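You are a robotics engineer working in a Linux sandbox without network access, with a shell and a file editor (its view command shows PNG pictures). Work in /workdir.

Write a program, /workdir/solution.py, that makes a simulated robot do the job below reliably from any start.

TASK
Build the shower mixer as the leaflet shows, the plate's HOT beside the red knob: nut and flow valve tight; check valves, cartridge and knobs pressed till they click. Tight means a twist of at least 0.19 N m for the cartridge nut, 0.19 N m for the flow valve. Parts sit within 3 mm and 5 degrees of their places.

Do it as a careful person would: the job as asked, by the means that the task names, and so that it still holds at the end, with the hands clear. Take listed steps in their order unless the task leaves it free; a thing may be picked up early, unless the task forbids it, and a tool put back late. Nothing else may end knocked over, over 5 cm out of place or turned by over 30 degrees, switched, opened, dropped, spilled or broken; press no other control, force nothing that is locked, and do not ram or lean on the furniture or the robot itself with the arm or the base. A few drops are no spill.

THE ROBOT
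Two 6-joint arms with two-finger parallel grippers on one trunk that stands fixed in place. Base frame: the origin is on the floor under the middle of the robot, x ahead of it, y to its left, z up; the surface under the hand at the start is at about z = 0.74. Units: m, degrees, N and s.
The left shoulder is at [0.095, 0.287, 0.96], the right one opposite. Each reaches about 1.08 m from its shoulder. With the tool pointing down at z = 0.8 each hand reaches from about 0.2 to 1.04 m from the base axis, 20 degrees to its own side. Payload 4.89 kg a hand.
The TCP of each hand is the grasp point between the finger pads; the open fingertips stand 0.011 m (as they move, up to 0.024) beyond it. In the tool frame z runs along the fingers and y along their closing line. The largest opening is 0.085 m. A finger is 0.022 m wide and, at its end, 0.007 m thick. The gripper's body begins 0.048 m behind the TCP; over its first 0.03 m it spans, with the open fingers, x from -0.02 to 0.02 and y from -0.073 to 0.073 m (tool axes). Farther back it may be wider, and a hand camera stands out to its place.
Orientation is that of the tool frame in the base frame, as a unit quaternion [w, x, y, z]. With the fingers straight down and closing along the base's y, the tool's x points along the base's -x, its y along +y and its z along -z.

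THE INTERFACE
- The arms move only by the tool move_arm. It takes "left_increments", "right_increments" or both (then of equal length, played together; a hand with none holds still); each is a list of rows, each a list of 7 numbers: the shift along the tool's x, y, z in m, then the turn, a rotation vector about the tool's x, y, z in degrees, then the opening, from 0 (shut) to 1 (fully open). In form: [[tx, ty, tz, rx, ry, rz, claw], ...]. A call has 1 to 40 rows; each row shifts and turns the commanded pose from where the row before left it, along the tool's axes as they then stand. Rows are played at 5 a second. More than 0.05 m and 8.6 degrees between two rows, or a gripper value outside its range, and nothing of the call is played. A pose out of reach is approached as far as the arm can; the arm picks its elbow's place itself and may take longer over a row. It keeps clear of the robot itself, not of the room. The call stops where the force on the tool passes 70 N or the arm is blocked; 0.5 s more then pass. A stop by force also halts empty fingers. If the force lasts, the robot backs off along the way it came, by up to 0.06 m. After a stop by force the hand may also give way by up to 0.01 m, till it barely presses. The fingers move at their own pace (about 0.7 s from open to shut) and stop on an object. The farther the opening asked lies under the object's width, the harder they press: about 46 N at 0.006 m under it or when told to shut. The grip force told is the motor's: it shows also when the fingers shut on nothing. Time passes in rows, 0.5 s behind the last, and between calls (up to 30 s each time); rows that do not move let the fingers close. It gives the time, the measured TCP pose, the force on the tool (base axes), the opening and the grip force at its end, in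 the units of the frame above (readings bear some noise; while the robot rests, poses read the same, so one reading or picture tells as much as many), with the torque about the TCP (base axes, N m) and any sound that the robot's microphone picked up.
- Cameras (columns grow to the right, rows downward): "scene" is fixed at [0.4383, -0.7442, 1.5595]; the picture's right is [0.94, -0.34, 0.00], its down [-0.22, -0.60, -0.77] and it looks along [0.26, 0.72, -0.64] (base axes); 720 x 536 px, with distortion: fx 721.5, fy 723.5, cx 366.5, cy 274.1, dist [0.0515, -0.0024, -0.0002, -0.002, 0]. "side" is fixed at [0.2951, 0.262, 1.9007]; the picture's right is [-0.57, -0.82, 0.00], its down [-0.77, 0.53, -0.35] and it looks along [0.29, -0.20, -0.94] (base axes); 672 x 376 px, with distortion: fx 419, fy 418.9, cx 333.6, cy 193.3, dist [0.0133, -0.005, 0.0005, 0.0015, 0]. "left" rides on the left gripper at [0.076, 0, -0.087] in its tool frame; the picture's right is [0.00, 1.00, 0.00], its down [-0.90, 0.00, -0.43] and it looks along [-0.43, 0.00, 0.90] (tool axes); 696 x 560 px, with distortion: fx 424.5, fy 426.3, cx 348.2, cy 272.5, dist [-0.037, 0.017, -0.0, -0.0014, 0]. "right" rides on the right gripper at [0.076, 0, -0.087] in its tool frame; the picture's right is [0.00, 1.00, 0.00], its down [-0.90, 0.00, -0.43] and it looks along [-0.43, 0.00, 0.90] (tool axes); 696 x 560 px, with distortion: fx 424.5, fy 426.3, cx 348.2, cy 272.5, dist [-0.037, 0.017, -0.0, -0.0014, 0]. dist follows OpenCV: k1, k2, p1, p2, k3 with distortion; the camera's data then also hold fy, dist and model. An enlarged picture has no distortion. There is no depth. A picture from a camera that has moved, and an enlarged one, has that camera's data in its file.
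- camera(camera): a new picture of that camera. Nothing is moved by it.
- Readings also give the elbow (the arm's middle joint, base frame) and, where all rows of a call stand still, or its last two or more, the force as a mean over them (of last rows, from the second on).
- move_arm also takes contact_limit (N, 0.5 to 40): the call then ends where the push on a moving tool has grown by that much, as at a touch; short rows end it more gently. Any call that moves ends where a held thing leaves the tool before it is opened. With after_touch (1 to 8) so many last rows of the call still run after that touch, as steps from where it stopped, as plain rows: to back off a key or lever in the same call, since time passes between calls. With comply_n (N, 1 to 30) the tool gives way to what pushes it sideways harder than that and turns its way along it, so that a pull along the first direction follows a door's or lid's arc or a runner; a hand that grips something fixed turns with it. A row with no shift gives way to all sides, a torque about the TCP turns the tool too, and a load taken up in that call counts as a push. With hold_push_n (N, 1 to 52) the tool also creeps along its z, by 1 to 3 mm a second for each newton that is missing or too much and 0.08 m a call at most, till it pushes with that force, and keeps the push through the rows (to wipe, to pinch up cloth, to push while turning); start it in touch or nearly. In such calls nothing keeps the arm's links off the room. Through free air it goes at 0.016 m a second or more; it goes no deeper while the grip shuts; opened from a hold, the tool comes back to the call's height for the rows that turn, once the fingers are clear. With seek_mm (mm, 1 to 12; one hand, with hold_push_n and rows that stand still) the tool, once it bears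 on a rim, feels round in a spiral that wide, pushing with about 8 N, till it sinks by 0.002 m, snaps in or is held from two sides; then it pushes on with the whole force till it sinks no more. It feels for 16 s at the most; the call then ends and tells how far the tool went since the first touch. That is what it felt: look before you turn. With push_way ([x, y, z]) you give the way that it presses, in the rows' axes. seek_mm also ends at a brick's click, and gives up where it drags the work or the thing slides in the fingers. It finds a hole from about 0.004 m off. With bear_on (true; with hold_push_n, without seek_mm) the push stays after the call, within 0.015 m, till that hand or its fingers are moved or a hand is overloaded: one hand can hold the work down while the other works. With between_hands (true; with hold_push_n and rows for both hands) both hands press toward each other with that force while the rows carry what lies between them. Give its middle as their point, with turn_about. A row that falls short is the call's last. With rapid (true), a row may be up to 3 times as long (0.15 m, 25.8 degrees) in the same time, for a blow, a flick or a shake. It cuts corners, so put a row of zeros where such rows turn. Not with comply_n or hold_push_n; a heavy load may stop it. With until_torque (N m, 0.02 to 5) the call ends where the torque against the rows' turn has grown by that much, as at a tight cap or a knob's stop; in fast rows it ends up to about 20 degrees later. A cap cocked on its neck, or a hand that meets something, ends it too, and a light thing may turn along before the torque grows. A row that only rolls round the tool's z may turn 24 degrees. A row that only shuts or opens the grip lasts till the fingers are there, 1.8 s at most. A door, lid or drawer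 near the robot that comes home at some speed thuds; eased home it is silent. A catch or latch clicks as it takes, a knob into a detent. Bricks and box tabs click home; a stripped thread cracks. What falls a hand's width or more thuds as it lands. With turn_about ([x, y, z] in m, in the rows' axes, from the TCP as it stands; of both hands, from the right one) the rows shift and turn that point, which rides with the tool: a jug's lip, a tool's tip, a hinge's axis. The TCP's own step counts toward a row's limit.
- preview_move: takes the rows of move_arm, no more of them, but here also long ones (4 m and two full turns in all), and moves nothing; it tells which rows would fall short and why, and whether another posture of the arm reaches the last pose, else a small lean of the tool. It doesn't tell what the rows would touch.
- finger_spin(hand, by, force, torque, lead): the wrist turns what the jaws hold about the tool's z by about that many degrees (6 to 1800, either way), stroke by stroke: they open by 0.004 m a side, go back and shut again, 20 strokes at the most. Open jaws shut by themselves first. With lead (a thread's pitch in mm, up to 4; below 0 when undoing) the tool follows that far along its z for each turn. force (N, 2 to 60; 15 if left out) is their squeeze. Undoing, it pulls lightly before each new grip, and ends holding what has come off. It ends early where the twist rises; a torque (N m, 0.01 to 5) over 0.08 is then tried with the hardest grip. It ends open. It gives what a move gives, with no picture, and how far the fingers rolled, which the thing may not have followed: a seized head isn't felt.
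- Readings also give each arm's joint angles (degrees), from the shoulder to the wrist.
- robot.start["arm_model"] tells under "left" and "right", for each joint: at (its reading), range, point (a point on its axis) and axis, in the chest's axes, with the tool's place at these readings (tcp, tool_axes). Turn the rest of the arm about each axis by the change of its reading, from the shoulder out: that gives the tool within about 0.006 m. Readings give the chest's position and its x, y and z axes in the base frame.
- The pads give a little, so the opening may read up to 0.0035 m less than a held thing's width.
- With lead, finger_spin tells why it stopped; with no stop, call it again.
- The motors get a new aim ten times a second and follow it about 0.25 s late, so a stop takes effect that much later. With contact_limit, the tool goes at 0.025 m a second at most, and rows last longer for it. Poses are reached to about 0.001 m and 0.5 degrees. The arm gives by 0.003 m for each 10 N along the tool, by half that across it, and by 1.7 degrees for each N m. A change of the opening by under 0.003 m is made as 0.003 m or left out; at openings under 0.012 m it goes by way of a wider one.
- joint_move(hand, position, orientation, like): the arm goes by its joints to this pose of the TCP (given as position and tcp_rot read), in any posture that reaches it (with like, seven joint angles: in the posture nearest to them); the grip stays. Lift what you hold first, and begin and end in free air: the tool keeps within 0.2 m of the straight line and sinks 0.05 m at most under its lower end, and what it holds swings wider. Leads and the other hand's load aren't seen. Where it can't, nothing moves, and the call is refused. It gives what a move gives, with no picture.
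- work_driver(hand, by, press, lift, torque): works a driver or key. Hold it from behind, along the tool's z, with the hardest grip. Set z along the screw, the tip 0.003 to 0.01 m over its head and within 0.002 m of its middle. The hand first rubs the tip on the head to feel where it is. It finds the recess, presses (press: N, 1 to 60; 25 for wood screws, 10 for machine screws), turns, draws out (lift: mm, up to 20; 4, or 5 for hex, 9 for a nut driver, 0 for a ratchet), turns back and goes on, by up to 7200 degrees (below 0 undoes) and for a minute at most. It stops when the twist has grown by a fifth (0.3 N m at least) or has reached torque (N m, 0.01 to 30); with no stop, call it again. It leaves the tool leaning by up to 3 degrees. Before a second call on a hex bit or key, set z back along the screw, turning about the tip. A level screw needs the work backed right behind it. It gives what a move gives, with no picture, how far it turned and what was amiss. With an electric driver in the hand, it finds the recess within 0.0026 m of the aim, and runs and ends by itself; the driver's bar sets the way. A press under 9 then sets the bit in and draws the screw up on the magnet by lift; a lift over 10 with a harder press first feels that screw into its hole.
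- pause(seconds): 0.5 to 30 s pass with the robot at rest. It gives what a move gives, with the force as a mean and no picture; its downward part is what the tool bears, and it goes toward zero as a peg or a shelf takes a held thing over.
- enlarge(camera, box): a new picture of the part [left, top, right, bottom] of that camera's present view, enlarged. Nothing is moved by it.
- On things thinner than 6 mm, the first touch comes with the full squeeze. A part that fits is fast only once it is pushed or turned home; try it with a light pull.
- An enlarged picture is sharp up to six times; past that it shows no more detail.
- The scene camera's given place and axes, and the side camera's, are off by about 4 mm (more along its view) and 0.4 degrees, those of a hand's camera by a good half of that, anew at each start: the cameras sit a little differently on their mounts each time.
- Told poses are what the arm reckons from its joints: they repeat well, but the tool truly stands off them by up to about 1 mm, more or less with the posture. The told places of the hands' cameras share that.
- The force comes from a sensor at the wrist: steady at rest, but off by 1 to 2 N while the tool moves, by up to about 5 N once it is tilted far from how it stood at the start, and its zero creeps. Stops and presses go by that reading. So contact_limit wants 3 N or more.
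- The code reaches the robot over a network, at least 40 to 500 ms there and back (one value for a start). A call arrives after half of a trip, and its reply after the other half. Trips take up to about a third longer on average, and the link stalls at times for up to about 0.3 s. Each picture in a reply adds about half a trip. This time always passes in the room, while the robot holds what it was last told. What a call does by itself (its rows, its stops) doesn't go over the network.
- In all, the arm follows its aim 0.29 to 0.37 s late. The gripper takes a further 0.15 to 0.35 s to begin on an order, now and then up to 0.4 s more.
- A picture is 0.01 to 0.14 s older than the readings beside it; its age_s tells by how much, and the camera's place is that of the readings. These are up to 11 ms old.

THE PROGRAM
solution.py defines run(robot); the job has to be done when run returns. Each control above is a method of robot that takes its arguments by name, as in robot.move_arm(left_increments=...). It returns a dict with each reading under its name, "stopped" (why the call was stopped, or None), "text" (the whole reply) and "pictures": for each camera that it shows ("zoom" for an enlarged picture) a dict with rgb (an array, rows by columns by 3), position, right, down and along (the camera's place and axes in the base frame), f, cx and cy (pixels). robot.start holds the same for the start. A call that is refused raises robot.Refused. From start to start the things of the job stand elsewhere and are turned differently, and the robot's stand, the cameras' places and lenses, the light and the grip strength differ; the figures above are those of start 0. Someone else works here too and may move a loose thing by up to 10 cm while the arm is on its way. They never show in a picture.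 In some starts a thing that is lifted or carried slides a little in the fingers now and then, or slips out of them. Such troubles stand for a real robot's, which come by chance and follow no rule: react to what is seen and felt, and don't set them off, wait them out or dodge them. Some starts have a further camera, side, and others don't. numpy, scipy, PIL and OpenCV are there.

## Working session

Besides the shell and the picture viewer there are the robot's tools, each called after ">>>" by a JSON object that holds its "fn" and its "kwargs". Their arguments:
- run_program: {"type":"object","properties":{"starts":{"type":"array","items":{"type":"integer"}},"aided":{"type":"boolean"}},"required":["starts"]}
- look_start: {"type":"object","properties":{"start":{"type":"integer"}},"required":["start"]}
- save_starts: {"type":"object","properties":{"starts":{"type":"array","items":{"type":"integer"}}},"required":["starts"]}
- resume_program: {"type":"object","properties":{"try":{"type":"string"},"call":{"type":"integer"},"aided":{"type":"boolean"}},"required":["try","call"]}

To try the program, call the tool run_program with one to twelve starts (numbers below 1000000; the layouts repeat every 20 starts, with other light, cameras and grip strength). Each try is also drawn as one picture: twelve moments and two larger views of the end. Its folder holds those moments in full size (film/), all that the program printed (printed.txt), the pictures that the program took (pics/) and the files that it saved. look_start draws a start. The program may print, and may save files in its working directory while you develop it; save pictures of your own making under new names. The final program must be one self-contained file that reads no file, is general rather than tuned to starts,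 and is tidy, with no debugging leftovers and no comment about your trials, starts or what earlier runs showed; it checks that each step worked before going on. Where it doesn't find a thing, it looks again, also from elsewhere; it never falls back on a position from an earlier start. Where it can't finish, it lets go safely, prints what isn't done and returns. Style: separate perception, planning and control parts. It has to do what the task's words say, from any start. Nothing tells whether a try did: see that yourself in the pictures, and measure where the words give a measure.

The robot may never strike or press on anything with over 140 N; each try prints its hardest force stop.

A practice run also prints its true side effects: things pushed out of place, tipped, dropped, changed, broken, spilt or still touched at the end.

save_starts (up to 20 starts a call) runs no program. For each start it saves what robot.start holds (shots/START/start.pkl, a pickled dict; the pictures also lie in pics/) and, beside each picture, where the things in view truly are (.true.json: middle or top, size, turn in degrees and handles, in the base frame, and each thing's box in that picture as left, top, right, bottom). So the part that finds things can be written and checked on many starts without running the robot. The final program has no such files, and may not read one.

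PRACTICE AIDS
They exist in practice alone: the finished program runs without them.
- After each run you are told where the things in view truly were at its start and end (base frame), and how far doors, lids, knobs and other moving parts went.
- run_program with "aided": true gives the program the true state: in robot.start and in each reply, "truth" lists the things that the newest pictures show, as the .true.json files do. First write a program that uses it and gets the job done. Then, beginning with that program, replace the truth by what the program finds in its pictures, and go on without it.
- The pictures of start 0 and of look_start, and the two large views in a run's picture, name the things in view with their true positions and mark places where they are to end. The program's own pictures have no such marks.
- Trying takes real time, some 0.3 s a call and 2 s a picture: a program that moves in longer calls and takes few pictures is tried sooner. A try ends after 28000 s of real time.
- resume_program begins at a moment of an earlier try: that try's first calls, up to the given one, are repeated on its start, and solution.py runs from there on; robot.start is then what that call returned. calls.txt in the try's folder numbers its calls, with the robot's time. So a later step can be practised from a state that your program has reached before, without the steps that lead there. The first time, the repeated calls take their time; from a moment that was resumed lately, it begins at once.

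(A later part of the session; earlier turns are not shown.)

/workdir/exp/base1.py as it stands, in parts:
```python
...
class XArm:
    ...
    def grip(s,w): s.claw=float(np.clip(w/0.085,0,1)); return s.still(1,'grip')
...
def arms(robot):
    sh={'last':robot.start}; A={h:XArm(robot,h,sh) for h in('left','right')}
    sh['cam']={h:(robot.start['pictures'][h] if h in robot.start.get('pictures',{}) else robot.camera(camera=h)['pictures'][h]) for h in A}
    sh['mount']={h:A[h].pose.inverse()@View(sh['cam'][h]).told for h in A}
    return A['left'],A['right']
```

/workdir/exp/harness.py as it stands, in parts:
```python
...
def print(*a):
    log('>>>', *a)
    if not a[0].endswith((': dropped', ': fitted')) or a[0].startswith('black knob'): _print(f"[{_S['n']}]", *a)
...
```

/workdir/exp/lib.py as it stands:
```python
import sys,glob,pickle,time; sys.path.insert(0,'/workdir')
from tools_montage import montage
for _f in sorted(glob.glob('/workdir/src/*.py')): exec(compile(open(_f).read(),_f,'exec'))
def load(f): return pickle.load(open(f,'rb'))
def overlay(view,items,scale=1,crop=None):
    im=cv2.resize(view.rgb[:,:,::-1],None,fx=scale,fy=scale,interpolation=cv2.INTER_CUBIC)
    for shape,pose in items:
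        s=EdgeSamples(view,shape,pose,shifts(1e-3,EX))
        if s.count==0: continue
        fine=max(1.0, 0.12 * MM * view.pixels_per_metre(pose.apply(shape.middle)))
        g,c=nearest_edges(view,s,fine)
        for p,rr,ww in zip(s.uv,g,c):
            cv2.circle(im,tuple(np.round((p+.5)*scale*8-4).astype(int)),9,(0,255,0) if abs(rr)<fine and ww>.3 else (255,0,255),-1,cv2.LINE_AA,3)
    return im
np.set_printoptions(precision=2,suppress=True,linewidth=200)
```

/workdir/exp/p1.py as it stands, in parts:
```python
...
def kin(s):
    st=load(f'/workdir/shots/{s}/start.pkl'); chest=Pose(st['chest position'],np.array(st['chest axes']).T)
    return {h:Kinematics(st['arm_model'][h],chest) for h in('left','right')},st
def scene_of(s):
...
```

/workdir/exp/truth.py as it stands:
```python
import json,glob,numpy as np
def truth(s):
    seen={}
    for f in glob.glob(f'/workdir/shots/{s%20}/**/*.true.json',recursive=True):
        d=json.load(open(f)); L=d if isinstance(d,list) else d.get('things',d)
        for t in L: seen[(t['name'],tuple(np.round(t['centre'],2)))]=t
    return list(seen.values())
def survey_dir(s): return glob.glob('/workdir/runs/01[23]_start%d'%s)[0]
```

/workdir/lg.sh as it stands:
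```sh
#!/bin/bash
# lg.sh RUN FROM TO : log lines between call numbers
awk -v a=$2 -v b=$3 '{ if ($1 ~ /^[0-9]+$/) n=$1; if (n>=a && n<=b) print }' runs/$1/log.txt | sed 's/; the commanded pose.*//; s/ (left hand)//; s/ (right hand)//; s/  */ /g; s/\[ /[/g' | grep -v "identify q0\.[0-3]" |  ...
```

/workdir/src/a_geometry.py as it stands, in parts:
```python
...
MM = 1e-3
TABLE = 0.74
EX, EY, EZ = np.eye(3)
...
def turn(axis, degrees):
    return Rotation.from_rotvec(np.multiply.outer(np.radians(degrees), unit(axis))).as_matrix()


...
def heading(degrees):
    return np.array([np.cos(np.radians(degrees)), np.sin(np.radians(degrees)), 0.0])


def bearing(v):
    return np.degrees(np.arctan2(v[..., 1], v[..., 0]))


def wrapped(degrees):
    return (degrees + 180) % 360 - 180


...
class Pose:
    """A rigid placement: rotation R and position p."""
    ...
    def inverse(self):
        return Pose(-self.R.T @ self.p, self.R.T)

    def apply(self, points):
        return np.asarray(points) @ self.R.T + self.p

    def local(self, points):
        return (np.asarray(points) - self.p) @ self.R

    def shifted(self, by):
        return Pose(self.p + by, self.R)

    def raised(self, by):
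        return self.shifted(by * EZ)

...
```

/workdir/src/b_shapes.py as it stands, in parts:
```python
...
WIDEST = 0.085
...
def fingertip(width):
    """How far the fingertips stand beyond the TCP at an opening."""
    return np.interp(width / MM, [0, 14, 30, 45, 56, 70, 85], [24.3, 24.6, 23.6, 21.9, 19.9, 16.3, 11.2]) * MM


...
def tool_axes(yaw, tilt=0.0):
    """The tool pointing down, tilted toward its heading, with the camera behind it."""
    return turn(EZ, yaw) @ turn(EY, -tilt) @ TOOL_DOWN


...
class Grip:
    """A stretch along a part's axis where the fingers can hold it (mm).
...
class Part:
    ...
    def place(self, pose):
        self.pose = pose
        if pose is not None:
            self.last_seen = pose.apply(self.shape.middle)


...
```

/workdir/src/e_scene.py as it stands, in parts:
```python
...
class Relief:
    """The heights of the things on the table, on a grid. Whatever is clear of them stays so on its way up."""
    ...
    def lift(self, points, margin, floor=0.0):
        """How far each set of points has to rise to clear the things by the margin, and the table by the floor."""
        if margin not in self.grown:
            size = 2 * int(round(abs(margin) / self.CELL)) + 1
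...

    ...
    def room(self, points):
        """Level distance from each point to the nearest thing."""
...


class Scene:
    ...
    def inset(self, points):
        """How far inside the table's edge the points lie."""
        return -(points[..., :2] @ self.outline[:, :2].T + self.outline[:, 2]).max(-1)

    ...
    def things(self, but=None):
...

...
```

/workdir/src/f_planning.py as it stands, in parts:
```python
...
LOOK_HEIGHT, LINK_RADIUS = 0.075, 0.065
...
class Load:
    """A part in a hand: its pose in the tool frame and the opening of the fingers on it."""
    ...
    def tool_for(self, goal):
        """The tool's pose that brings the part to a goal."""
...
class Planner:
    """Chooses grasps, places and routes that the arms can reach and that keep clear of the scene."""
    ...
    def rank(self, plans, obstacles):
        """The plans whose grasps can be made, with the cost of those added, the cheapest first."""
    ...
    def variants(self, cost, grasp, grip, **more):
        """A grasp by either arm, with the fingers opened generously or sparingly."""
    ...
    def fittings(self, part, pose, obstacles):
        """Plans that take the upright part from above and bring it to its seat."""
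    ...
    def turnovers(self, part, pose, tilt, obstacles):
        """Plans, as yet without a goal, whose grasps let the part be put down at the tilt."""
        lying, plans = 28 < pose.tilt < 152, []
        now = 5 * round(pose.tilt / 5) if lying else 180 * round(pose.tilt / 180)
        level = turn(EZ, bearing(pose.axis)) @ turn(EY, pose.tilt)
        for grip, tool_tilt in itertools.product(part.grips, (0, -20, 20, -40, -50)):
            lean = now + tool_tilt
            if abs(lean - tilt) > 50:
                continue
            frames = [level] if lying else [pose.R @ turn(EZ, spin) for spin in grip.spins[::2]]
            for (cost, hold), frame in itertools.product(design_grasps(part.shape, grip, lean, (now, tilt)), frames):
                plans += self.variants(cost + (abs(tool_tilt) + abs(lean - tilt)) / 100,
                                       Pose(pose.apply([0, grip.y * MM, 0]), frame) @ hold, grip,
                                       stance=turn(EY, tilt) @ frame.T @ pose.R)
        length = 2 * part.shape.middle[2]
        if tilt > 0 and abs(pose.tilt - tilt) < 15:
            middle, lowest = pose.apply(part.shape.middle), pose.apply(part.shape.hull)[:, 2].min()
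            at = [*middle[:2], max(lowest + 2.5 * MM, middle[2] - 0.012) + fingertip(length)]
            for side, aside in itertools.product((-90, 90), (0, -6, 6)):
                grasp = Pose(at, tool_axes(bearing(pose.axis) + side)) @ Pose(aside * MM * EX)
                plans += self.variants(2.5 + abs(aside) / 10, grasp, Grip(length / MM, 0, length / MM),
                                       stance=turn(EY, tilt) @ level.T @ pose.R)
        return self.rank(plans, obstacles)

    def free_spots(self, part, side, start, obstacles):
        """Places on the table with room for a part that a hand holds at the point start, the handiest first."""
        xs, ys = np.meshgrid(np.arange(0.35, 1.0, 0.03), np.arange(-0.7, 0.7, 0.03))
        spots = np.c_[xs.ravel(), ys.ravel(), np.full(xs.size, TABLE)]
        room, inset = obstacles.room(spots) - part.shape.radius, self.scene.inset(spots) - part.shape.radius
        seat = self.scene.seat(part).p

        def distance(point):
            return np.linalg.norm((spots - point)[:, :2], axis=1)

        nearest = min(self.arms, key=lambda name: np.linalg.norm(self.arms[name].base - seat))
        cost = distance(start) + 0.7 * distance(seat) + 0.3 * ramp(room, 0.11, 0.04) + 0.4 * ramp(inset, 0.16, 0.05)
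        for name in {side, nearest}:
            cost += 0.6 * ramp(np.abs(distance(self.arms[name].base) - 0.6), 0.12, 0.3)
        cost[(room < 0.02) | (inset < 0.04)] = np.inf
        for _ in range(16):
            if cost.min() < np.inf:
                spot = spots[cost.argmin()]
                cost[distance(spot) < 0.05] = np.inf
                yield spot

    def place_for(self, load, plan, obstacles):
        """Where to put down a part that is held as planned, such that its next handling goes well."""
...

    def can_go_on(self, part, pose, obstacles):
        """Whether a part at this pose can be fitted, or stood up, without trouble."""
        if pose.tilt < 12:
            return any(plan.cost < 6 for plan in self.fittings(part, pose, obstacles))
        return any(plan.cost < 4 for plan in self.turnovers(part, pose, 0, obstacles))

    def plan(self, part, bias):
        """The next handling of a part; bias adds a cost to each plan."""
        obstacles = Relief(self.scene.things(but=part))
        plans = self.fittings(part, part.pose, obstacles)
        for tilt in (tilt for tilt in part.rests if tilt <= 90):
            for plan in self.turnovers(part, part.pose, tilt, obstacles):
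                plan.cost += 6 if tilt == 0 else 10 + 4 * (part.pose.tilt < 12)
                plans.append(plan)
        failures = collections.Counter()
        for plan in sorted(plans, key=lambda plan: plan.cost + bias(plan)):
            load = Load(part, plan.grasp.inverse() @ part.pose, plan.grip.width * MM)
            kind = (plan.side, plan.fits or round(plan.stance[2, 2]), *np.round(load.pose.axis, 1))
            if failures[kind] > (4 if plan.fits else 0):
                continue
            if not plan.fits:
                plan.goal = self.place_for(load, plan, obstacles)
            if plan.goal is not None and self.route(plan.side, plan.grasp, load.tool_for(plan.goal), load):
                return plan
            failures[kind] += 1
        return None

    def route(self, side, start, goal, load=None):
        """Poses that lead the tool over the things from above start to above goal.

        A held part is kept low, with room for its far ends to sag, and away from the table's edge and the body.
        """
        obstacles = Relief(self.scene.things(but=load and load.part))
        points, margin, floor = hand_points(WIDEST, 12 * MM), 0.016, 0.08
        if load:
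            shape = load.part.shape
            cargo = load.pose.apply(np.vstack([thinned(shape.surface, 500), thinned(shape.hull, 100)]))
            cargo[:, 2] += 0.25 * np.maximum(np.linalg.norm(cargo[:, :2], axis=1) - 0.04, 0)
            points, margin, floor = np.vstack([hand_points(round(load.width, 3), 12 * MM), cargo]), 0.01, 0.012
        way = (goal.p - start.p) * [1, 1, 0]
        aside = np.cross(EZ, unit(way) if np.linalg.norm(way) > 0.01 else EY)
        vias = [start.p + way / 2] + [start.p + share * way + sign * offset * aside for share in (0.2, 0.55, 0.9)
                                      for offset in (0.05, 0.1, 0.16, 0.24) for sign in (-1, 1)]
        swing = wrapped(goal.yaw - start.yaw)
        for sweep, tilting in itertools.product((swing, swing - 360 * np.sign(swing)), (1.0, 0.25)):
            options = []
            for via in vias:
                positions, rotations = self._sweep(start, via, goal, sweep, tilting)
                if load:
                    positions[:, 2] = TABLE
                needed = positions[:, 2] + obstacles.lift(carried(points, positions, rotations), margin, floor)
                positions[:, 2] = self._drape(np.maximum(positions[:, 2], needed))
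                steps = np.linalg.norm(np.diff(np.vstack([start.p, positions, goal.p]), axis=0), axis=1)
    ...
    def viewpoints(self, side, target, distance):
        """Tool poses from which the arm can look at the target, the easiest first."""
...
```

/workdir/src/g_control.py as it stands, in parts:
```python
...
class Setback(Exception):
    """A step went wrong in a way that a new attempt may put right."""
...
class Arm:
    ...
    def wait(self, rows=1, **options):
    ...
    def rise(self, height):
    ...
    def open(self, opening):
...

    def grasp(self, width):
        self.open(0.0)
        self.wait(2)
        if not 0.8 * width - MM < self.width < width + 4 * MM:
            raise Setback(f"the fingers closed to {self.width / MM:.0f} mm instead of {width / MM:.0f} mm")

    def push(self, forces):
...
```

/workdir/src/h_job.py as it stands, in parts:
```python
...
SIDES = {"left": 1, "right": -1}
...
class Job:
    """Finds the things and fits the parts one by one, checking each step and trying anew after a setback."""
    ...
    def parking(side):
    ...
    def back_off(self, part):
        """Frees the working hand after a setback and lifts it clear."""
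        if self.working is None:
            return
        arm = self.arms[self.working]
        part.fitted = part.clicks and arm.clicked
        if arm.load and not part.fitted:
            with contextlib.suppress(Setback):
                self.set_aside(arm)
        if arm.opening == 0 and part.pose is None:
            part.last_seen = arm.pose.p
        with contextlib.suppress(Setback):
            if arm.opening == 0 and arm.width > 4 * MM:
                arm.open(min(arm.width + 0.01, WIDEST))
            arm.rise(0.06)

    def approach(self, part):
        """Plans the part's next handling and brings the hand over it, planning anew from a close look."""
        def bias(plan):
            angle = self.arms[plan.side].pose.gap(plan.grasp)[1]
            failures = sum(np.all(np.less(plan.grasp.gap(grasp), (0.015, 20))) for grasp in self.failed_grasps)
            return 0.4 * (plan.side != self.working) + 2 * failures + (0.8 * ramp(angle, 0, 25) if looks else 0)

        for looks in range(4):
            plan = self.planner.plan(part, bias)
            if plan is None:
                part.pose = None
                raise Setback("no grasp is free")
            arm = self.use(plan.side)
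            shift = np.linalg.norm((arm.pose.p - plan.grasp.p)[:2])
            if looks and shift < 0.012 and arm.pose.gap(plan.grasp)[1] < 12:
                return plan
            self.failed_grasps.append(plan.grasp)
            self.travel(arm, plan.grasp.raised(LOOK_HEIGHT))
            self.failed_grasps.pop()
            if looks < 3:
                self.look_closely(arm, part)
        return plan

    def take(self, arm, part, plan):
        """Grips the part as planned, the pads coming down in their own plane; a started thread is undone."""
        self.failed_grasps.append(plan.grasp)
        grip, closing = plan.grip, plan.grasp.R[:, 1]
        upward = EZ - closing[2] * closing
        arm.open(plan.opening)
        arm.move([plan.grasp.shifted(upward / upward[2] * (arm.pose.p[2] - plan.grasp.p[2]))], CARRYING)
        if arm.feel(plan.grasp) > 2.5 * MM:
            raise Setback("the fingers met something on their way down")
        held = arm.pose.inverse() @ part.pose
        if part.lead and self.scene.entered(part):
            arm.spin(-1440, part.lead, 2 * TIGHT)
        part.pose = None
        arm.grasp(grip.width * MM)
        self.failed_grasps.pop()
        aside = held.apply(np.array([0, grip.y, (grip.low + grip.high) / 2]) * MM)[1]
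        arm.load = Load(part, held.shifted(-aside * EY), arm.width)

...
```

```bash
cd /workdir && ls runs/018_start16 | grep -v "^v\|^f0" ; ls runs/018_start3 | grep -v "^v\|^f0"; cat exp/rv.py; cat exp/par.sh; ls exp
```

```text
calls.txt
exam0086.pkl
exam0200.pkl
exam0218.pkl
exam0228.pkl
exam0237.pkl
exam0246.pkl
exam0255.pkl
exam0264.pkl
exam0273.pkl
exam0282.pkl
exam0291.pkl
exam0300.pkl
exam0309.pkl
exam0318.pkl
film
film.png
log.txt
pics
printed.txt
solution.py
state0039.pkl
state0152.pkl
calls.txt
exam0074.pkl
exam0092.pkl
exam0206.pkl
exam0310.pkl
exam0388.pkl
exam0453.pkl
exam0518.pkl
exam0548.pkl
film
film.png
log.txt
pics
printed.txt
solution.py
state0040.pkl
state0155.pkl
state0272.pkl
state0374.pkl
state0421.pkl
state0503.pkl
state0548.pkl
from lib import *
def view_of(f):
    d=load(f); cam=Camera(); cam.correction=Pose(*d['cam'][:2]); cam.offset=d['cam'][2]; cam.table_tint=d['cam'][3]
    R=d['told'][1]
    pic=dict(rgb=cv2.imdecode(d['png'],1),right=R[:,0],down=R[:,1],along=R[:,2],position=d['told'][0],f=d['focal'][0],fy=d['focal'][1],cx=d['centre'][0],cy=d['centre'][1],dist=d['dist'])
    v=View(pic,cam,[(Pose(p,R),lo,hi) for p,R,lo,hi in d['occ']]); v.truth=d['truth']; return v
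def scene_from(f):
    d=load(f); sc=Scene(); up=lambda p: None if p is None else Pose(*p)
    sc.outline,sc.body,sc.leaflet=d['outline'],up(d['body']),up(d['leaflet'])
    for q,(p,ls,ft) in zip(sc.parts,d['parts']): q.pose,q.last_seen,q.fitted=up(p),ls,ft
    return sc
def pp(p): return 'None' if p is None else f"{p.p*1e3} y{bearing(p.axis) if 5 < p.tilt < 175 else wrapped(p.yaw):.0f} t{p.tilt:.1f}"
#!/bin/bash
export OMP_NUM_THREADS=1
python3 $1 0 1 2 3 4 5 6 7 8 9 > ../tmp/a.txt 2>&1 & python3 $1 10 11 12 13 14 15 16 17 18 19 > ../tmp/b.txt 2>&1; wait; cat ../tmp/a.txt ../tmp/b.txt
base0.py
base1.py
base2.py
base3.py
c1.py
col.py
e1.py
e10.py
e2.py
e3.py
e4.py
e5.py
e6.py
e7.py
e8.py
e9.py
f1.py
f2.py
fit0.py
harness.py
lib.py
m_body.py
m_body2.py
m_parts.py
meas.py
p1.py
p2.py
p3.py
p4.py
p5.py
p6.py
p7.py
par.sh
r1.py
rv.py
s1.py
s2.py
slides.py
t1.py
truth.py
v1.py
xbody.pkl
```

View /workdir/runs/018_start16/film.png

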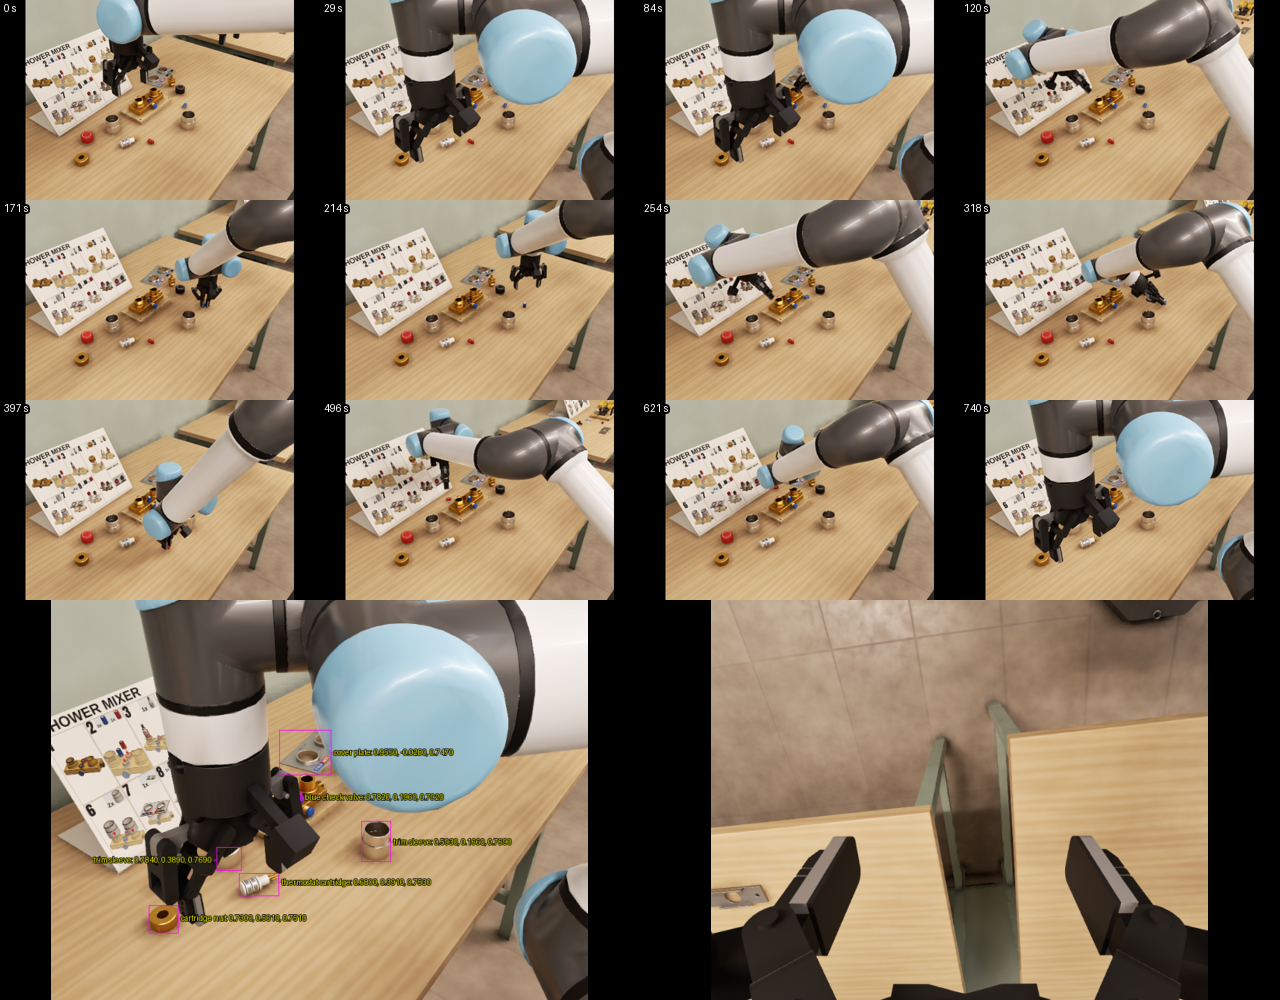

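```bash
cd /workdir && ./lg.sh 018_start16 200 228 210; echo; ./lg.sh 018_start3 548 600 200 | head -50; cat exp/lib.py; cat exp/p2.py
```

```text
200 470s l rise<back_off<fit incr=5 p[809.5 199.5 966.9] y7 t1 F[0.1 0.2 -0.1] w0.0 
201 471s l travel<tour<examine incr=2 p[809.5 199.5 967. ] y7 t1 F[0.3 -0.1 -0.5] w0.0 
202 474s l travel<tour<examine incr=6 p[775.3 209.5 952.5] y-16 t6 F[0.1 0.2 0.1] w84.8 
204 479s l travel<tour<examine incr=16 p[748.3 77.3 898. ] y63 t30 F[0.2 0.5 -0.7] w84.8 
206 486s l travel<tour<examine incr=29 p[823.9 335.9 892.6] y-96 t30 F[0.6 -1.2 0.3] w84.8 
208 492s l travel<tour<visit incr=16 p[854.2 228.2 846.7] y-14 t14 F[0.5 0.4 -0.3] w84.8 
 fit f0209_027_identify q0.78 [889.6 209.2 746.7] y55 t90.0 moved[0.4 0. 0. ] 0.7deg truth red check valve d[0.1 -1.3 -0.3] y145.0 t90 78 47 14 13 14 14
 EXAMINE 200 red check valve near [809.3 199.9 907.6] -> [889.6 209.2 746.7] y55 t90.0 table=True cpu3
 plan red check valve at [889.6 209.2 746.7] y55 t90.0: left cost10.6 fits=False grip13.4 grasp [899.5 223.6 766.3] y55 t0 goal [609.2 16.1 746.7] y20 t90.0 cpu0.2
210 496s l travel<approach<handle incr=14 p[899.6 223.8 841.8] y56 t0 F[-0.2 0. 0.2] w84.8 
 fit f0212_028_identify q0.80 [889.6 209.3 746.7] y55 t90.0 moved[0.1 0.2 0. ] 0.6deg truth red check valve d[0.1 -1.2 -0.3] y145.0 t90 80 38 80 50 24 27 26 24
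 plan red check valve at [889.6 209.3 746.7] y55 t90.0: left cost10.6 fits=False grip13.4 grasp [899.5 223.7 766.3] y55 t0 goal [609.2 16.1 746.7] y20 t90.0 cpu0.2
213 500s l wait<open<take incr=1 p[899.7 223.8 841.9] y56 t0 F[-0.4 0.1 0.1] w27.6 
214 501s l take<handle<fit incr=2 p[899.6 223.9 841.8] y56 t0 F[-0.1 -0.1 0.1] w27.6 
215 506s l feel<take<handle incr=20 limi=4.0 p[899.7 223.8 766.2] y55 t0 F[0.1 -0.1 0.6] w27.6 
216 508s l wait<open<grasp incr=1 p[899.8 223.8 766.3] y55 t0 F[0.4 0.1 0.3] w0.0 
217 509s l wait<grasp<take incr=2 p[899.8 223.8 766.3] y55 t0 F[0.3 -0.2 0.5] w0.0 
>>> red check valve: the fingers closed to 0 mm instead of 13 mm
218 511s l rise<back_off<fit incr=5 p[899.5 223.7 826.2] y55 t0 F[0.1 0.2 -0.2] w0.0 
219 512s l travel<tour<examine incr=2 p[899.8 223.5 834.3] y55 t0 F[0.1 0.4 -0.2] w0.0 
220 517s l travel<tour<examine incr=14 p[804.4 246.6 924.1] y-13 t15 F[1.2 -0.1 0.1] w85.3 
222 522s l travel<tour<examine incr=16 p[901.6 259.4 947.4] y-93 t6 F[-0.2 0.3 -0.3] w85.3 
224 529s l travel<tour<examine incr=29 p[885.8 191.3 948. ] y67 t5 F[0.2 0.3 0.1] w85.3 
226 534s l travel<tour<visit incr=17 p[881.6 152.7 838.7] y-18 t30 F[1.5 -0.6 -0.5] w85.3 
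 fit f0227_029_identify q0.77 [939.3 122.2 746.7] y63 t90.0 moved[0.1 0. 0. ] 0.6deg truth red check valve d[0.4 -1.5 -0.3] y153.0 t90 77 51 14 15 15 14
 EXAMINE 218 red check valve near [899.8 223.8 766.4] -> [939.3 122.2 746.7] y63 t90.0 table=True cpu3
 plan red check valve at [939.3 122.2 746.7] y63 t90.0: None cpu0.1
>>> red check valve: no grasp is free
228 537s l rise<back_off<fit incr=5 p[881.8 152.7 898.6] y-18 t30 F[1.6 -0.8 -1.1] w85.3 

549 1651s l travel<tour<examine incr=16 p[522.1 183.2 946.6] y-27 t6 F[0.2 -0.5 0.1] w84.7 
551 1656s l travel<tour<examine incr=16 p[593.8 298. 897.3] y-107 t29 F[-0.2 -1.7 1.4] w84.7 
553 1664s l travel<tour<examine incr=29 p[470.1 57.8 894.3] y53 t29 F[-0.1 -0.7 -1.7] w84.7 
555 1675s l travel<tour<visit incr=17 p[608.9 52.9 1005.9] y-34 t5 F[-0.7 -0.2 0.3] w84.7 
557 1682s l travel<tour<visit incr=16 p[561.6 -19.7 976.2] y46 t29 F[-0.1 -0.8 -1.7] w84.7 
559 1689s l travel<tour<visit incr=17 p[635. -68.5 942.9] y-41 t6 F[-0.3 0. 0.2] w84.7 
561 1694s l travel<tour<visit incr=16 p[579.5 -134.4 910.4] y40 t30 F[-0.2 -1.3 -1.7] w84.7 
 EXAMINE 548 flow valve's sleeve near [552.8 167.5 769. ] -> None table=False cpu11
563 1704s l travel<survey<hunt incr=40 p[483.9 420.3 1080.1] y4 t2 F[-0.3 -1. -0.2] w84.7 
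564 1707s l travel<survey<hunt incr=5 p[476. 479. 1092.] y-0 t0 F[0.1 -1.6 0.1] w84.7 
566 1712s l travel<survey<hunt incr=19 p[727.5 478.8 1104. ] y-0 t7 F[-0.8 -1.1 -0.4] w84.7 
568 1719s l travel<survey<hunt incr=24 p[727.5 159.6 1104.5] y0 t8 F[0. -0.8 -0.3] w84.7 
570 1724s l travel<survey<hunt incr=19 p[476.9 160.2 1092. ] y-0 t0 F[-0.2 -1.2 -0.1] w84.7 
572 1729s l survey<hunt<handle incr=13 p[400.3 618.6 1102.1] y-0 t0 F[0. -1.4 0.1] w84.7 
573 1732s r travel<survey<hunt incr=13 p[475.3 -480.6 1093.7] y0 t0 F[-2.3 -1. -1. ] w85.3 
575 1738s r travel<survey<hunt incr=19 p[727.3 -481.5 1103.8] y0 t7 F[-1.4 -0.6 -0.4] w85.3 
577 1745s r travel<survey<hunt incr=24 p[728.3 -160.1 1103.5] y-0 t8 F[-1.2 -1.2 -0.2] w85.3 
579 1750s r travel<survey<hunt incr=19 p[474.9 -161.4 1093.7] y0 t0 F[-1.5 -0.8 -0.5] w85.3 
581 1754s r survey<hunt<handle incr=13 p[401.4 -620.1 1102. ] y0 t0 F[-1.8 -0.2 -0.7] w85.3 
582 1775s l travel<tour<visit incr=40 p[860.8 290.9 903.8] y-9 t14 F[-0.4 -1.5 -0.3] w84.7 
583 1777s l travel<tour<visit incr=3 p[883.8 274. 910.2] y-10 t15 F[-0.6 -1.6 -0.6] w84.7 
 fit f0584_078_identify q0.53 [945.6 231.8 768. ] y68 t90.0 moved[-7.1 4.7 0. ] 3.1deg truth trim sleeve d[-0.7 0.8 0. ] y158.0 t90 11 13 53 34 35 53 8 7 7 7
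 plan flow valve's sleeve at [945.6 231.8 768. ] y68 t90.0: left cost13.3 fits=False grip51.3 grasp [962.8 275. 767.8] y-112 t0 goal [544.5 84.9 768. ] y120 t90.0 cpu0.5
>>> flow valve's sleeve: no way leads there
585 1784s l rise<back_off<fit incr=5 p[883.9 274. 970.6] y-10 t15 F[-0.4 -1.6 -1.1] w84.7 
 plan flow valve's sleeve at [945.6 231.8 768. ] y68 t90.0: left cost13.3 fits=False grip51.3 grasp [962.8 275. 767.8] y-112 t0 goal [544.5 84.9 768. ] y120 t90.0 cpu0.3
>>> flow valve's sleeve: no way leads there
586 1787s l rise<back_off<fit incr=5 p[883.6 274.3 1030.8] y-10 t15 F[0. -1.7 -1.1] w84.7 
 plan flow valve's sleeve at [945.6 231.8 768. ] y68 t90.0: left cost13.3 fits=False grip51.3 grasp [962.8 275. 767.8] y-112 t0 goal [544.5 84.9 768. ] y120 t90.0 cpu0.3
>>> flow valve's sleeve: no way leads there
587 1790s l rise<back_off<fit incr=5 p[883.9 274.1 1091.3] y-10 t15 F[-0.1 -1.9 -0.7] w84.7 
 plan flow valve's sleeve at [945.6 231.8 768. ] y68 t90.0: left cost13.3 fits=False grip51.3 grasp [962.8 275. 767.8] y-112 t0 goal [544.5 84.9 768. ] y120 t90.0 cpu0.3
>>> flow valve's sleeve: no way leads there
588 1794s l rise<back_off<fit incr=5 p[883.7 274.1 1151.7] y-10 t15 F[-0.5 -1.6 -1. ] w84.7 
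 plan flow valve's sleeve at [945.6 231.8 768. ] y68 t90.0: left cost13.3 fits=False grip51.3 grasp [962.8 275. 767.8] y-112 t0 goal [544.5 84.9 768. ] y120 t90.0 cpu0.3
>>> flow valve's sleeve: no way leads there
589 1797s l rise<back_off<fit incr=5 p[883.7 274. 1211.8] y-10 t15 F[-0.2 -2. -0.7] w84.7 
 plan flow valve's sleeve at [945.6 231.8 768. ] y68 t90.0: left cost13.3 fits=False grip51.3 grasp [962.8 275. 767.8] y-112 t0 goal [544.5 84.9 768. ] y120 t90.0 cpu0.3
>>> flow valve's sleeve: no way leads there
590 1800s l rise<back_off<fit incr=5 p[882.2 274. 1225.6] y-10 t15 F[0.1 -1.7 -0.2] w84.7 
591 1801s l rise<back_off<fit incr=4 p[881.2 275.1 1228.8] y-10 t15 F[-0.2 -2. -0.8] w84.7 
592 1802s l rise<back_off<fit incr=4 p[880.5 274.3 1231.8] y-10 t15 F[0. -1.8 -0.6] w84.7 
 plan flow valve's sleeve at [945.6 231.8 768. ] y68 t90.0: left cost13.3 fits=False grip51.3 grasp [962.8 275. 767.8] y-112 t0 goal [544.5 84.9 768. ] y120 t90.0 cpu0.3
>>> flow valve's sleeve: no way leads there
593 1805s l rise<back_off<fit incr=5 p[878.2 275.3 1238.1] y-10 t16 F[0.2 -1.6 -0.7] w84.7 
594 1806s l rise<back_off<fit incr=4 p[877.7 275.4 1240.5] y-10 t16 F[-0.1 -1.7 -0.9] w84.7 
595 1808s l rise<back_off<fit incr=4 p[876.7 275.5 1243. ] y-10 t16 F[0.1 -1.6 -1. ] w84.7 
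 plan flow valve's sleeve at [945.6 231.8 768. ] y68 t90.0: left cost13.3 fits=False grip51.3 grasp [962.8 275. 767.8] y-112 t0 goal [544.5 84.9 768. ] y120 t90.0 cpu0.3
>>> flow valve's sleeve: no way leads there
596 1810s l rise<back_off<fit incr=5 p[875.2 275.4 1245.9] y-10 t16 F[-0.1 -1.9 -0.9] w84.7 
import sys,glob,pickle,time; sys.path.insert(0,'/workdir')
from tools_montage import montage
for _f in sorted(glob.glob('/workdir/src/*.py')): exec(compile(open(_f).read(),_f,'exec'))
def load(f): return pickle.load(open(f,'rb'))
def overlay(view,items,scale=1,crop=None):
    im=cv2.resize(view.rgb[:,:,::-1],None,fx=scale,fy=scale,interpolation=cv2.INTER_CUBIC)
    for shape,pose in items:
        s=EdgeSamples(view,shape,pose,shifts(1e-3,EX))
        if s.count==0: continue
        fine=max(1.0, 0.12 * MM * view.pixels_per_metre(pose.apply(shape.middle)))
        g,c=nearest_edges(view,s,fine)
        for p,rr,ww in zip(s.uv,g,c):
            cv2.circle(im,tuple(np.round((p+.5)*scale*8-4).astype(int)),9,(0,255,0) if abs(rr)<fine and ww>.3 else (255,0,255),-1,cv2.LINE_AA,3)
    return im
np.set_printoptions(precision=2,suppress=True,linewidth=200)
from p1 import *
for s in map(int,sys.argv[1:]):
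    t=time.time(); sc=scene_of(s); K,st=kin(s); pl=Planner(sc,K); out=f'{s}'
    for q in sc.parts:
        out+=' | '+q.name.split()[-1][:4]
        if q.pose is None: out+=' MISSING'; continue
        if q.pose.tilt>170: q.place(Pose([*q.last_seen[:2],.74]))
        for k in range(4):
            plan=pl.plan(q,lambda p:0)
            if plan is None: out+=' NOPLAN'; break
            r1=pl.route(plan.side,Job.parking(plan.side),plan.grasp.raised(LOOK_HEIGHT))
            out+=f" {plan.side[0]}{'F' if plan.fits else 'U' if plan.goal.tilt<5 else 'L' if plan.grip in q.grips else 'E'}{plan.cost:.1f}"+('' if r1 else '!r1')
            if plan.fits: break
            q.place(plan.goal)
        q.fitted=True
    print(out,'t=%.0f'%(time.time()-t),flush=True)
```

```bash
cd /workdir/exp && cat p1.py; cat > p8.py <<'EOF'
from p1 import *
# random displaced parts: is there a plan, and a route to it?
def clear_of(sc,q,pose):
    rel=Relief(sc.things(but=q))
    return rel.lift(pose.apply(q.shape.surface),0.5*MM,-1)<0
for s in map(int,sys.argv[1:]):
    t=time.time(); sc=scene_of(s); K,st=kin(s); pl=Planner(sc,K); rng=np.random.default_rng(s); bad=[]; n=0
    for q in sc.parts:
        if q.pose is None: continue
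        home=q.pose
        for trial in range(6):
            for _ in range(50):
                tilt=q.rests[0] if trial<3 or rng.random()<.4 else rng.choice(q.rests)
                centre,rad=(home.p,0.1) if trial<3 else (sc.body.p,0.25)
                at=centre+rad*np.sqrt(rng.random())*heading(rng.uniform(0,360))
                pose=Pose(at,turn(EZ,rng.uniform(0,360))@turn(EY,tilt)); pose=pose.raised(TABLE-pose.apply(q.shape.hull)[:,2].min())
                behind=sc.leaflet.local(at); 
                if clear_of(sc,q,pose) and sc.inset(at)>0.03: break
            q.place(pose); n+=1
            hands={side:Job.parking(side) for side in SIDES}
            for side in SIDES:
                v=pl.viewpoints(side,q.last_seen,0.2+q.shape.radius)
                if v and trial%2: hands[side]=v[0]
            try: plan=pl.plan(q,hands,lambda p:0)
            except TypeError: plan=pl.plan(q,lambda p:0)
            why='NOPLAN' if plan is None else None if pl.route(plan.side,hands[plan.side],plan.grasp.raised(LOOK_HEIGHT)) else 'NOROUTE'
            if why:
                L=Pose(sc.leaflet.p,turn(EZ,sc.leaflet.yaw))
                print(s,trial,q.name,why,'at',(q.last_seen[:2]*1e3).round(),'t',tilt,'leaf',(L.local(q.last_seen)[:2]*1e3).round(),'body',(sc.body.local(q.last_seen)[:2]*1e3).round(),'room %.0f'%(1e3*Relief(sc.things(but=q)).room(q.last_seen)),flush=True)
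        q.fitted=True
    print(s,n,'t=%.0f'%(time.time()-t),flush=True)
EOF
time ./par.sh p8.py
```

```text
from lib import *
from truth import *
import os
def old_views(s):
    V=[]; cams=[Camera(),Camera()]
    for k in range(6):
        pic=load(survey_dir(s)+f'/sv{k}.pkl'); T=Pose(*pic['tool'])
        V.append(View(pic,cams[k>1],[(T,lo,hi) for lo,hi in np.vstack([finger_boxes(pic['width']),PALM_BOXES[:1]])]))
    learn_table_tint(cams[0],V[:2]); learn_table_tint(cams[1],V[2:]); return V
def kin(s):
    st=load(f'/workdir/shots/{s}/start.pkl'); chest=Pose(st['chest position'],np.array(st['chest axes']).T)
    return {h:Kinematics(st['arm_model'][h],chest) for h in('left','right')},st
def scene_of(s):
    f=f'/workdir/tmp/scene{s}.pkl'; sc=Scene()
    if not os.path.exists(f):
        E=[Evidence(v) for v in old_views(s)]; sc.find_fixtures(E); sc.find_parts(E)
        pickle.dump((sc.outline,[(p.p,p.R) if p else None for p in [sc.body,sc.leaflet]+[q.pose for q in sc.parts]]),open(f,'wb'))
    sc.outline,P=load(f); P=[Pose(*p) if p else None for p in P]; sc.body,sc.leaflet=P[:2]
    if abs(wrapped(sc.body.yaw))>90: sc.body=sc.body@Pose(R=turn(EZ,180))
    for q,p in zip(sc.parts,P[2:]):
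        if p: q.place(p)
    return sc
if __name__=='__main__':
  for s in map(int,sys.argv[1:]):
    t=time.time(); sc=scene_of(s); T=truth(s); l=sc.body.inverse()@sc.leaflet
    out=f'{s} leaf {l.p[:2]*1e3} {wrapped(l.yaw):.0f}'
    for q in sc.parts:
        if q.pose is None: out+=' MISSING '+q.name; continue
        tt=min(T,key=lambda t:np.linalg.norm(q.last_seen[:2]-t['centre'][:2])); e=np.linalg.norm(q.last_seen[:2]-tt['centre'][:2])
        if e>.01 or abs(tt['tilt']-q.pose.tilt)>20 or tt['name'].split()[-1]!=q.name.split()[-1]: out+=f" [{q.name}->{tt['name']} {e*1e3:.0f} tilt {q.pose.tilt:.0f}]"
    print(out,'t=%.0f'%(time.time()-t),flush=True)
0 3 red check valve NOPLAN at [757. 278.] t 90 leaf [-94. 152.] body [ 82. 147.] room 8
0 60 t=38
1 0 blue check valve NOPLAN at [ 725. -223.] t 90 leaf [-259.  -41.] body [-74. -73.] room 17
1 3 red check valve NOROUTE at [899.  54.] t 90 leaf [-126.  258.] body [ 62. 225.] room 60
1 60 t=38
2 3 blue check valve NOPLAN at [666.  62.] t 90 leaf [-249.  -90.] body [-88.  45.] room 14
2 4 blue check valve NOPLAN at [825.  82.] t 180 leaf [-89. -77.] body [72. 39.] room 14
2 5 red check valve NOPLAN at [812. 130.] t 180 leaf [-100.  -29.] body [68. 88.] room 11
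2 60 t=40
3 5 red knob NOPLAN at [752. -30.] t 180 leaf [-67. -24.] body [108.  -8.] room 52
3 60 t=38
4 60 t=40
5 5 red knob NOPLAN at [744.  -1.] t 180 leaf [-52. -54.] body [115. -10.] room 52
5 60 t=35
6 60 t=34
7 3 red knob NOPLAN at [892.  35.] t 180 leaf [-86. -90.] body [ 91. -60.] room 34
7 4 black knob NOPLAN at [881.  81.] t 0 leaf [-97. -45.] body [ 83. -14.] room 26
7 60 t=35
8 3 red knob NOPLAN at [605.  80.] t 90 leaf [-284.  126.] body [-92. 101.] room 35
8 60 t=34
9 60 t=37
10 60 t=38
11 60 t=39
12 3 flow valve NOROUTE at [949. 222.] t 0 leaf [-19. 143.] body [142. 142.] room 18
12 60 t=41
13 60 t=57
14 4 cartridge NOROUTE at [819. -74.] t 0 leaf [-96. -84.] body [  25. -135.] room 32
14 5 flow valve NOROUTE at [ 849. -106.] t 80 leaf [ -61. -111.] body [  56. -166.] room 61
14 60 t=39
15 60 t=36
16 3 blue check valve NOPLAN at [780. 350.] t 90 leaf [-146.   34.] body [  2. 152.] room 12
16 60 t=36
17 60 t=34
18 5 blue check valve NOPLAN at [680.  73.] t 90 leaf [-82.  10.] body [ 24. 119.] room 16
18 3 black knob NOPLAN at [558. -84.] t 90 leaf [-188. -159.] body [-91. -44.] room 34
18 60 t=36
19 5 blue check valve NOPLAN at [521.  38.] t 180 leaf [-380.  -93.] body [-220.   -7.] room 11
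19 60 t=36
real	6m32.159s
user	12m25.645s
sys	0m9.989s
```

```bash
cd /workdir && cp -r src old/src_018 && python3 - <<'EOF'
import re
def sub(f, a, b):
    s=open(f).read(); assert s.count(a)==1, (f, a, s.count(a)); open(f,'w').write(s.replace(a,b))
f='src/f_planning.py'
s=open(f).read()
a=s.index("        length = 2 * part.shape.middle[2]\n"); b=s.index("    def free_spots")
s=s[:a]+'''        return self.rank(plans, obstacles)

    def pinches(self, part, pose, tilt, obstacles):
        """Plans, as yet without a goal, that pinch the part from above in any direction, to get it out of a corner."""
        if abs(pose.tilt - tilt) > 25:
            return []
        middle, hull, plans = pose.apply(part.shape.middle), pose.apply(part.shape.hull), []
        tips = max(hull[:, 2].min() + 2.5 * MM, middle[2] - 0.012)
        stance = turn(EY, tilt - pose.tilt) @ turn(EZ, -bearing(pose.axis)) @ pose.R
        for spin, aside in itertools.product(range(0, 360, 15), (0, -5, 5, -9, 9)):
            axes = tool_axes(bearing(pose.axis) + spin)
            across = (hull - middle) @ axes[:, 1]
            width = round(np.ptp(across), 3)
            if width < WIDEST - 6 * MM:
                grasp = (Pose([*middle[:2], tips + fingertip(width)], axes)
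                         @ Pose([aside * MM, across.min() + width / 2, 0]))
                plans += self.variants(2.5 + abs(aside) / 10 + 3 * (spin % 90 > 0), grasp,
                                       Grip(width / MM, 0, 2 * part.shape.middle[2] / MM), stance=stance)
        return self.rank(plans, obstacles)

'''+s[b:]
a=s.index("    def can_go_on"); b=s.index("    def route")
s=s[:a]+'''    def can_go_on(self, part, pose, obstacles):
        """Whether a part at this pose can be fitted, or turned toward upright, without trouble."""
        if pose.tilt < 12:
            return any(plan.cost < 6 for plan in self.fittings(part, pose, obstacles))
        return any(plan.cost < 4 for plan in self.turnovers(part, pose, 90 * (pose.tilt > 152), obstacles))

    def options(self, part, obstacles):
        """All plans for the part; those that leave more to be done cost more."""
        plans = self.fittings(part, part.pose, obstacles)
        for tilt, design in itertools.product(part.rests, (self.turnovers, self.pinches)):
            for plan in design(part, part.pose, tilt, obstacles):
                plan.cost += 6 + 4 * round(tilt / 90) + 8 * (tilt > part.pose.tilt + 60)
                plans.append(plan)
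        return plans

    def plan(self, part, hands, bias):
        """The next handling of a part, given the pose of each hand; bias adds a cost to each plan."""
        obstacles, failures = Relief(self.scene.things(but=part)), collections.Counter()
        for plan in sorted(self.options(part, obstacles), key=lambda plan: plan.cost + bias(plan)):
            load = Load(part, plan.grasp.inverse() @ part.pose, plan.grip.width * MM)
            approach = (plan.side, round(plan.grasp.yaw / 20), round(plan.grasp.tilt / 20))
            kind = (plan.side, plan.fits, plan.fits or round(plan.stance[2, 2]), *np.round(load.pose.axis, 1))
            if failures[approach] or failures[kind] > (4 if plan.fits else 0):
                continue
            if not self.route(plan.side, hands[plan.side], plan.grasp.raised(LOOK_HEIGHT)):
                failures[approach] += 1
                continue
            if not plan.fits:
                plan.goal = self.place_for(load, plan, obstacles)
            if plan.goal is not None and self.route(plan.side, plan.grasp, load.tool_for(plan.goal), load):
                return plan
            failures[kind] += 1
        return None

'''+s[b:]
open(f,'w').write(s)
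sub(f,'''        swing = wrapped(goal.yaw - start.yaw)
''','''        vias += [vias[0] - back * heading(bearing(vias[0] - self.arms[side].base)) for back in (0.1, 0.2)]
        swing = wrapped(goal.yaw - start.yaw)
''')
f='src/h_job.py'
sub(f,"plan = self.planner.plan(part, bias)","plan = self.planner.plan(part, {side: arm.pose for side, arm in self.arms.items()}, bias)")
sub(f,"            arm.rise(0.06)\n","            arm.rise(np.clip(TABLE + 0.27 - arm.pose.p[2], 0.0, 0.06))\n")
sub(f,"        arm.grasp(grip.width * MM)\n","""        widths = [grip.width] + [other.width for other in part.grips if grip not in part.grips]
        arm.grasp(min(widths) * MM, grip.width * MM)
""")
f='src/g_control.py'
sub(f,'''    def grasp(self, width):
        self.open(0.0)
        self.wait(2)
        if not 0.8 * width - MM < self.width < width + 4 * MM:
            raise Setback(f"the fingers closed to {self.width / MM:.0f} mm instead of {width / MM:.0f} mm")
''','''    def grasp(self, narrowest, widest):
        self.open(0.0)
        self.wait(2)
        if not 0.8 * narrowest - MM < self.width < widest + 4 * MM:
            raise Setback(f"the fingers closed to {self.width / MM:.0f} mm instead of {widest / MM:.0f} mm")
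''')
EOF
cd exp && sed -i 's/plan=pl.plan(q,lambda p:0)/plan=pl.plan(q,{h:Job.parking(h) for h in SIDES},lambda p:0)/' p2.py && cat > p8.py <<'EOF'
from p1 import *
# random dropped parts (rolled till they touch something): is there a plan, and a route to it?
def cases(s,sc,q,rng,N=4):
    rel=Relief(sc.things(but=q))
    clear=lambda pose: rel.lift(pose.apply(q.shape.surface),0.1*MM,-1)<0 and sc.inset(pose.p)>0.03
    for trial in range(N):
        for _ in range(50):
            tilt=rng.choice(q.rests) if rng.random()<.6 else q.rests[0]
            at=sc.body.p+0.25*np.sqrt(rng.random())*heading(rng.uniform(0,360))
            pose=Pose(at,turn(EZ,rng.uniform(0,360))@turn(EY,tilt)); pose=pose.raised(TABLE-pose.apply(q.shape.hull)[:,2].min())
            if clear(pose): break
        if tilt==90:
            for _ in range(rng.integers(0,200)):
                nxt=pose.shifted(MM*pose.R[:,1])
                if not clear(nxt): break
                pose=nxt
        yield trial,pose
if __name__=='__main__':
  for s in map(int,sys.argv[1:]):
    t=time.time(); sc=scene_of(s); K,st=kin(s); pl=Planner(sc,K); rng=np.random.default_rng(s); n=0; worst=0; kinds=collections.Counter()
    for q in sc.parts:
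        if q.pose is None: continue
        for trial,pose in list(cases(s,sc,q,rng)):
            q.place(pose); n+=1
            hands={side:Job.parking(side) for side in SIDES}
            for side in SIDES:
                v=pl.viewpoints(side,q.last_seen,0.2+q.shape.radius)
                if v and trial%2: hands[side]=v[0]
            t1=time.time(); plan=pl.plan(q,hands,lambda p:0); worst=max(worst,time.time()-t1)
            if plan: kinds['F' if plan.fits else ('T' if plan.grip in q.grips else 'P')+str(round(pose.tilt/90))+str(round(plan.goal.tilt/90))]+=1
            else:
                L=Pose(sc.leaflet.p,turn(EZ,sc.leaflet.yaw))
                print(s,trial,q.name,'at',(q.last_seen[:2]*1e3).round(),'t%.0f'%pose.tilt,'leaf',(L.local(q.last_seen)[:2]*1e3).round(),'body',(sc.body.local(q.last_seen)[:2]*1e3).round(),'ax%.0f'%wrapped(bearing(pose.axis)-sc.body.yaw),'room %.0f'%(1e3*Relief(sc.things(but=q)).room(q.last_seen)),'opts',len(pl.options(q,Relief(sc.things(but=q)))),flush=True)
        q.fitted=True
    print(s,n,'t=%.0f worst %.0f'%(time.time()-t,worst),' '.join(f'{k}:{v}' for k,v in sorted(kinds.items())),flush=True)
EOF
time ./par.sh p8.py
```

```text
0 40 t=30 worst 1 F:18 P11:3 T10:13 T11:3 T21:1 T22:2
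1 40 t=31 worst 1 F:17 P11:2 T00:3 T10:6 T11:5 T21:6 T22:1
2 0 cartridge at [938. -85.] t90 leaf [  16. -250.] body [ 157. -145.] ax-69 room 39 opts 0
2 40 t=33 worst 1 F:19 P11:4 T10:7 T11:4 T21:4 T22:1
3 40 t=33 worst 1 F:21 P11:4 T00:1 T10:8 T11:4 T21:2
4 40 t=33 worst 1 F:18 P11:3 T10:8 T11:3 T21:8
5 40 t=34 worst 1 F:19 P11:2 T00:1 T10:8 T11:4 T21:6
6 1 cartridge at [1147.   49.] t90 leaf [ 248. -273.] body [ 362. -219.] ax-94 room 77 opts 0
6 40 t=29 worst 1 F:21 P11:3 T10:9 T11:3 T21:3
7 40 t=29 worst 1 F:17 P11:1 T00:2 T10:11 T11:5 T21:3 T22:1
8 40 t=33 worst 1 F:18 P11:2 T10:8 T11:3 T21:9
9 40 t=32 worst 1 F:19 P11:6 T10:8 T11:2 T21:4 T22:1
10 40 t=53 worst 21 F:19 P11:5 T00:1 T10:8 T11:3 T21:4
11 40 t=34 worst 1 F:18 P11:3 T10:7 T11:5 T21:5 T22:2
12 3 flow valve at [954. 116.] t80 leaf [-21.  38.] body [146.  37.] ax61 room 20 opts 0
12 1 red knob at [966.  18.] t90 leaf [-16. -61.] body [157. -62.] ax-90 room 16 opts 0
12 40 t=50 worst 18 F:15 P11:3 T00:7 T10:4 T11:4 T21:5
13 40 t=59 worst 28 F:18 P11:2 T00:1 T10:8 T11:4 T21:5 T22:2
14 1 cartridge at [1076.  353.] t90 leaf [ 83. 381.] body [258. 305.] ax-35 room 173 opts 0
14 40 t=30 worst 1 F:19 P11:3 T00:1 T10:8 T11:6 T21:2
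15 40 t=32 worst 1 F:21 P11:2 T10:8 T11:4 T21:5
16 3 blue check valve at [1003.   77.] t90 leaf [  31. -270.] body [ 190. -145.] ax-20 room 23 opts 0
16 0 red knob at [945. 140.] t90 leaf [ -16. -199.] body [140. -75.] ax-83 room 16 opts 0
16 40 t=29 worst 1 F:18 P11:1 T00:1 T10:9 T11:4 T21:3 T22:2
17 40 t=32 worst 1 F:18 P11:1 T10:3 T11:6 T21:11 T22:1
18 40 t=32 worst 1 F:14 P11:3 T00:1 T10:11 T11:4 T21:7
19 1 blue check valve at [516.  50.] t90 leaf [-384.  -81.] body [-223.    5.] ax100 room 14 opts 0
19 40 t=29 worst 1 F:19 P11:3 T10:7 T11:5 T21:5
real	6m18.765s
user	11m23.180s
sys	0m7.466s
```

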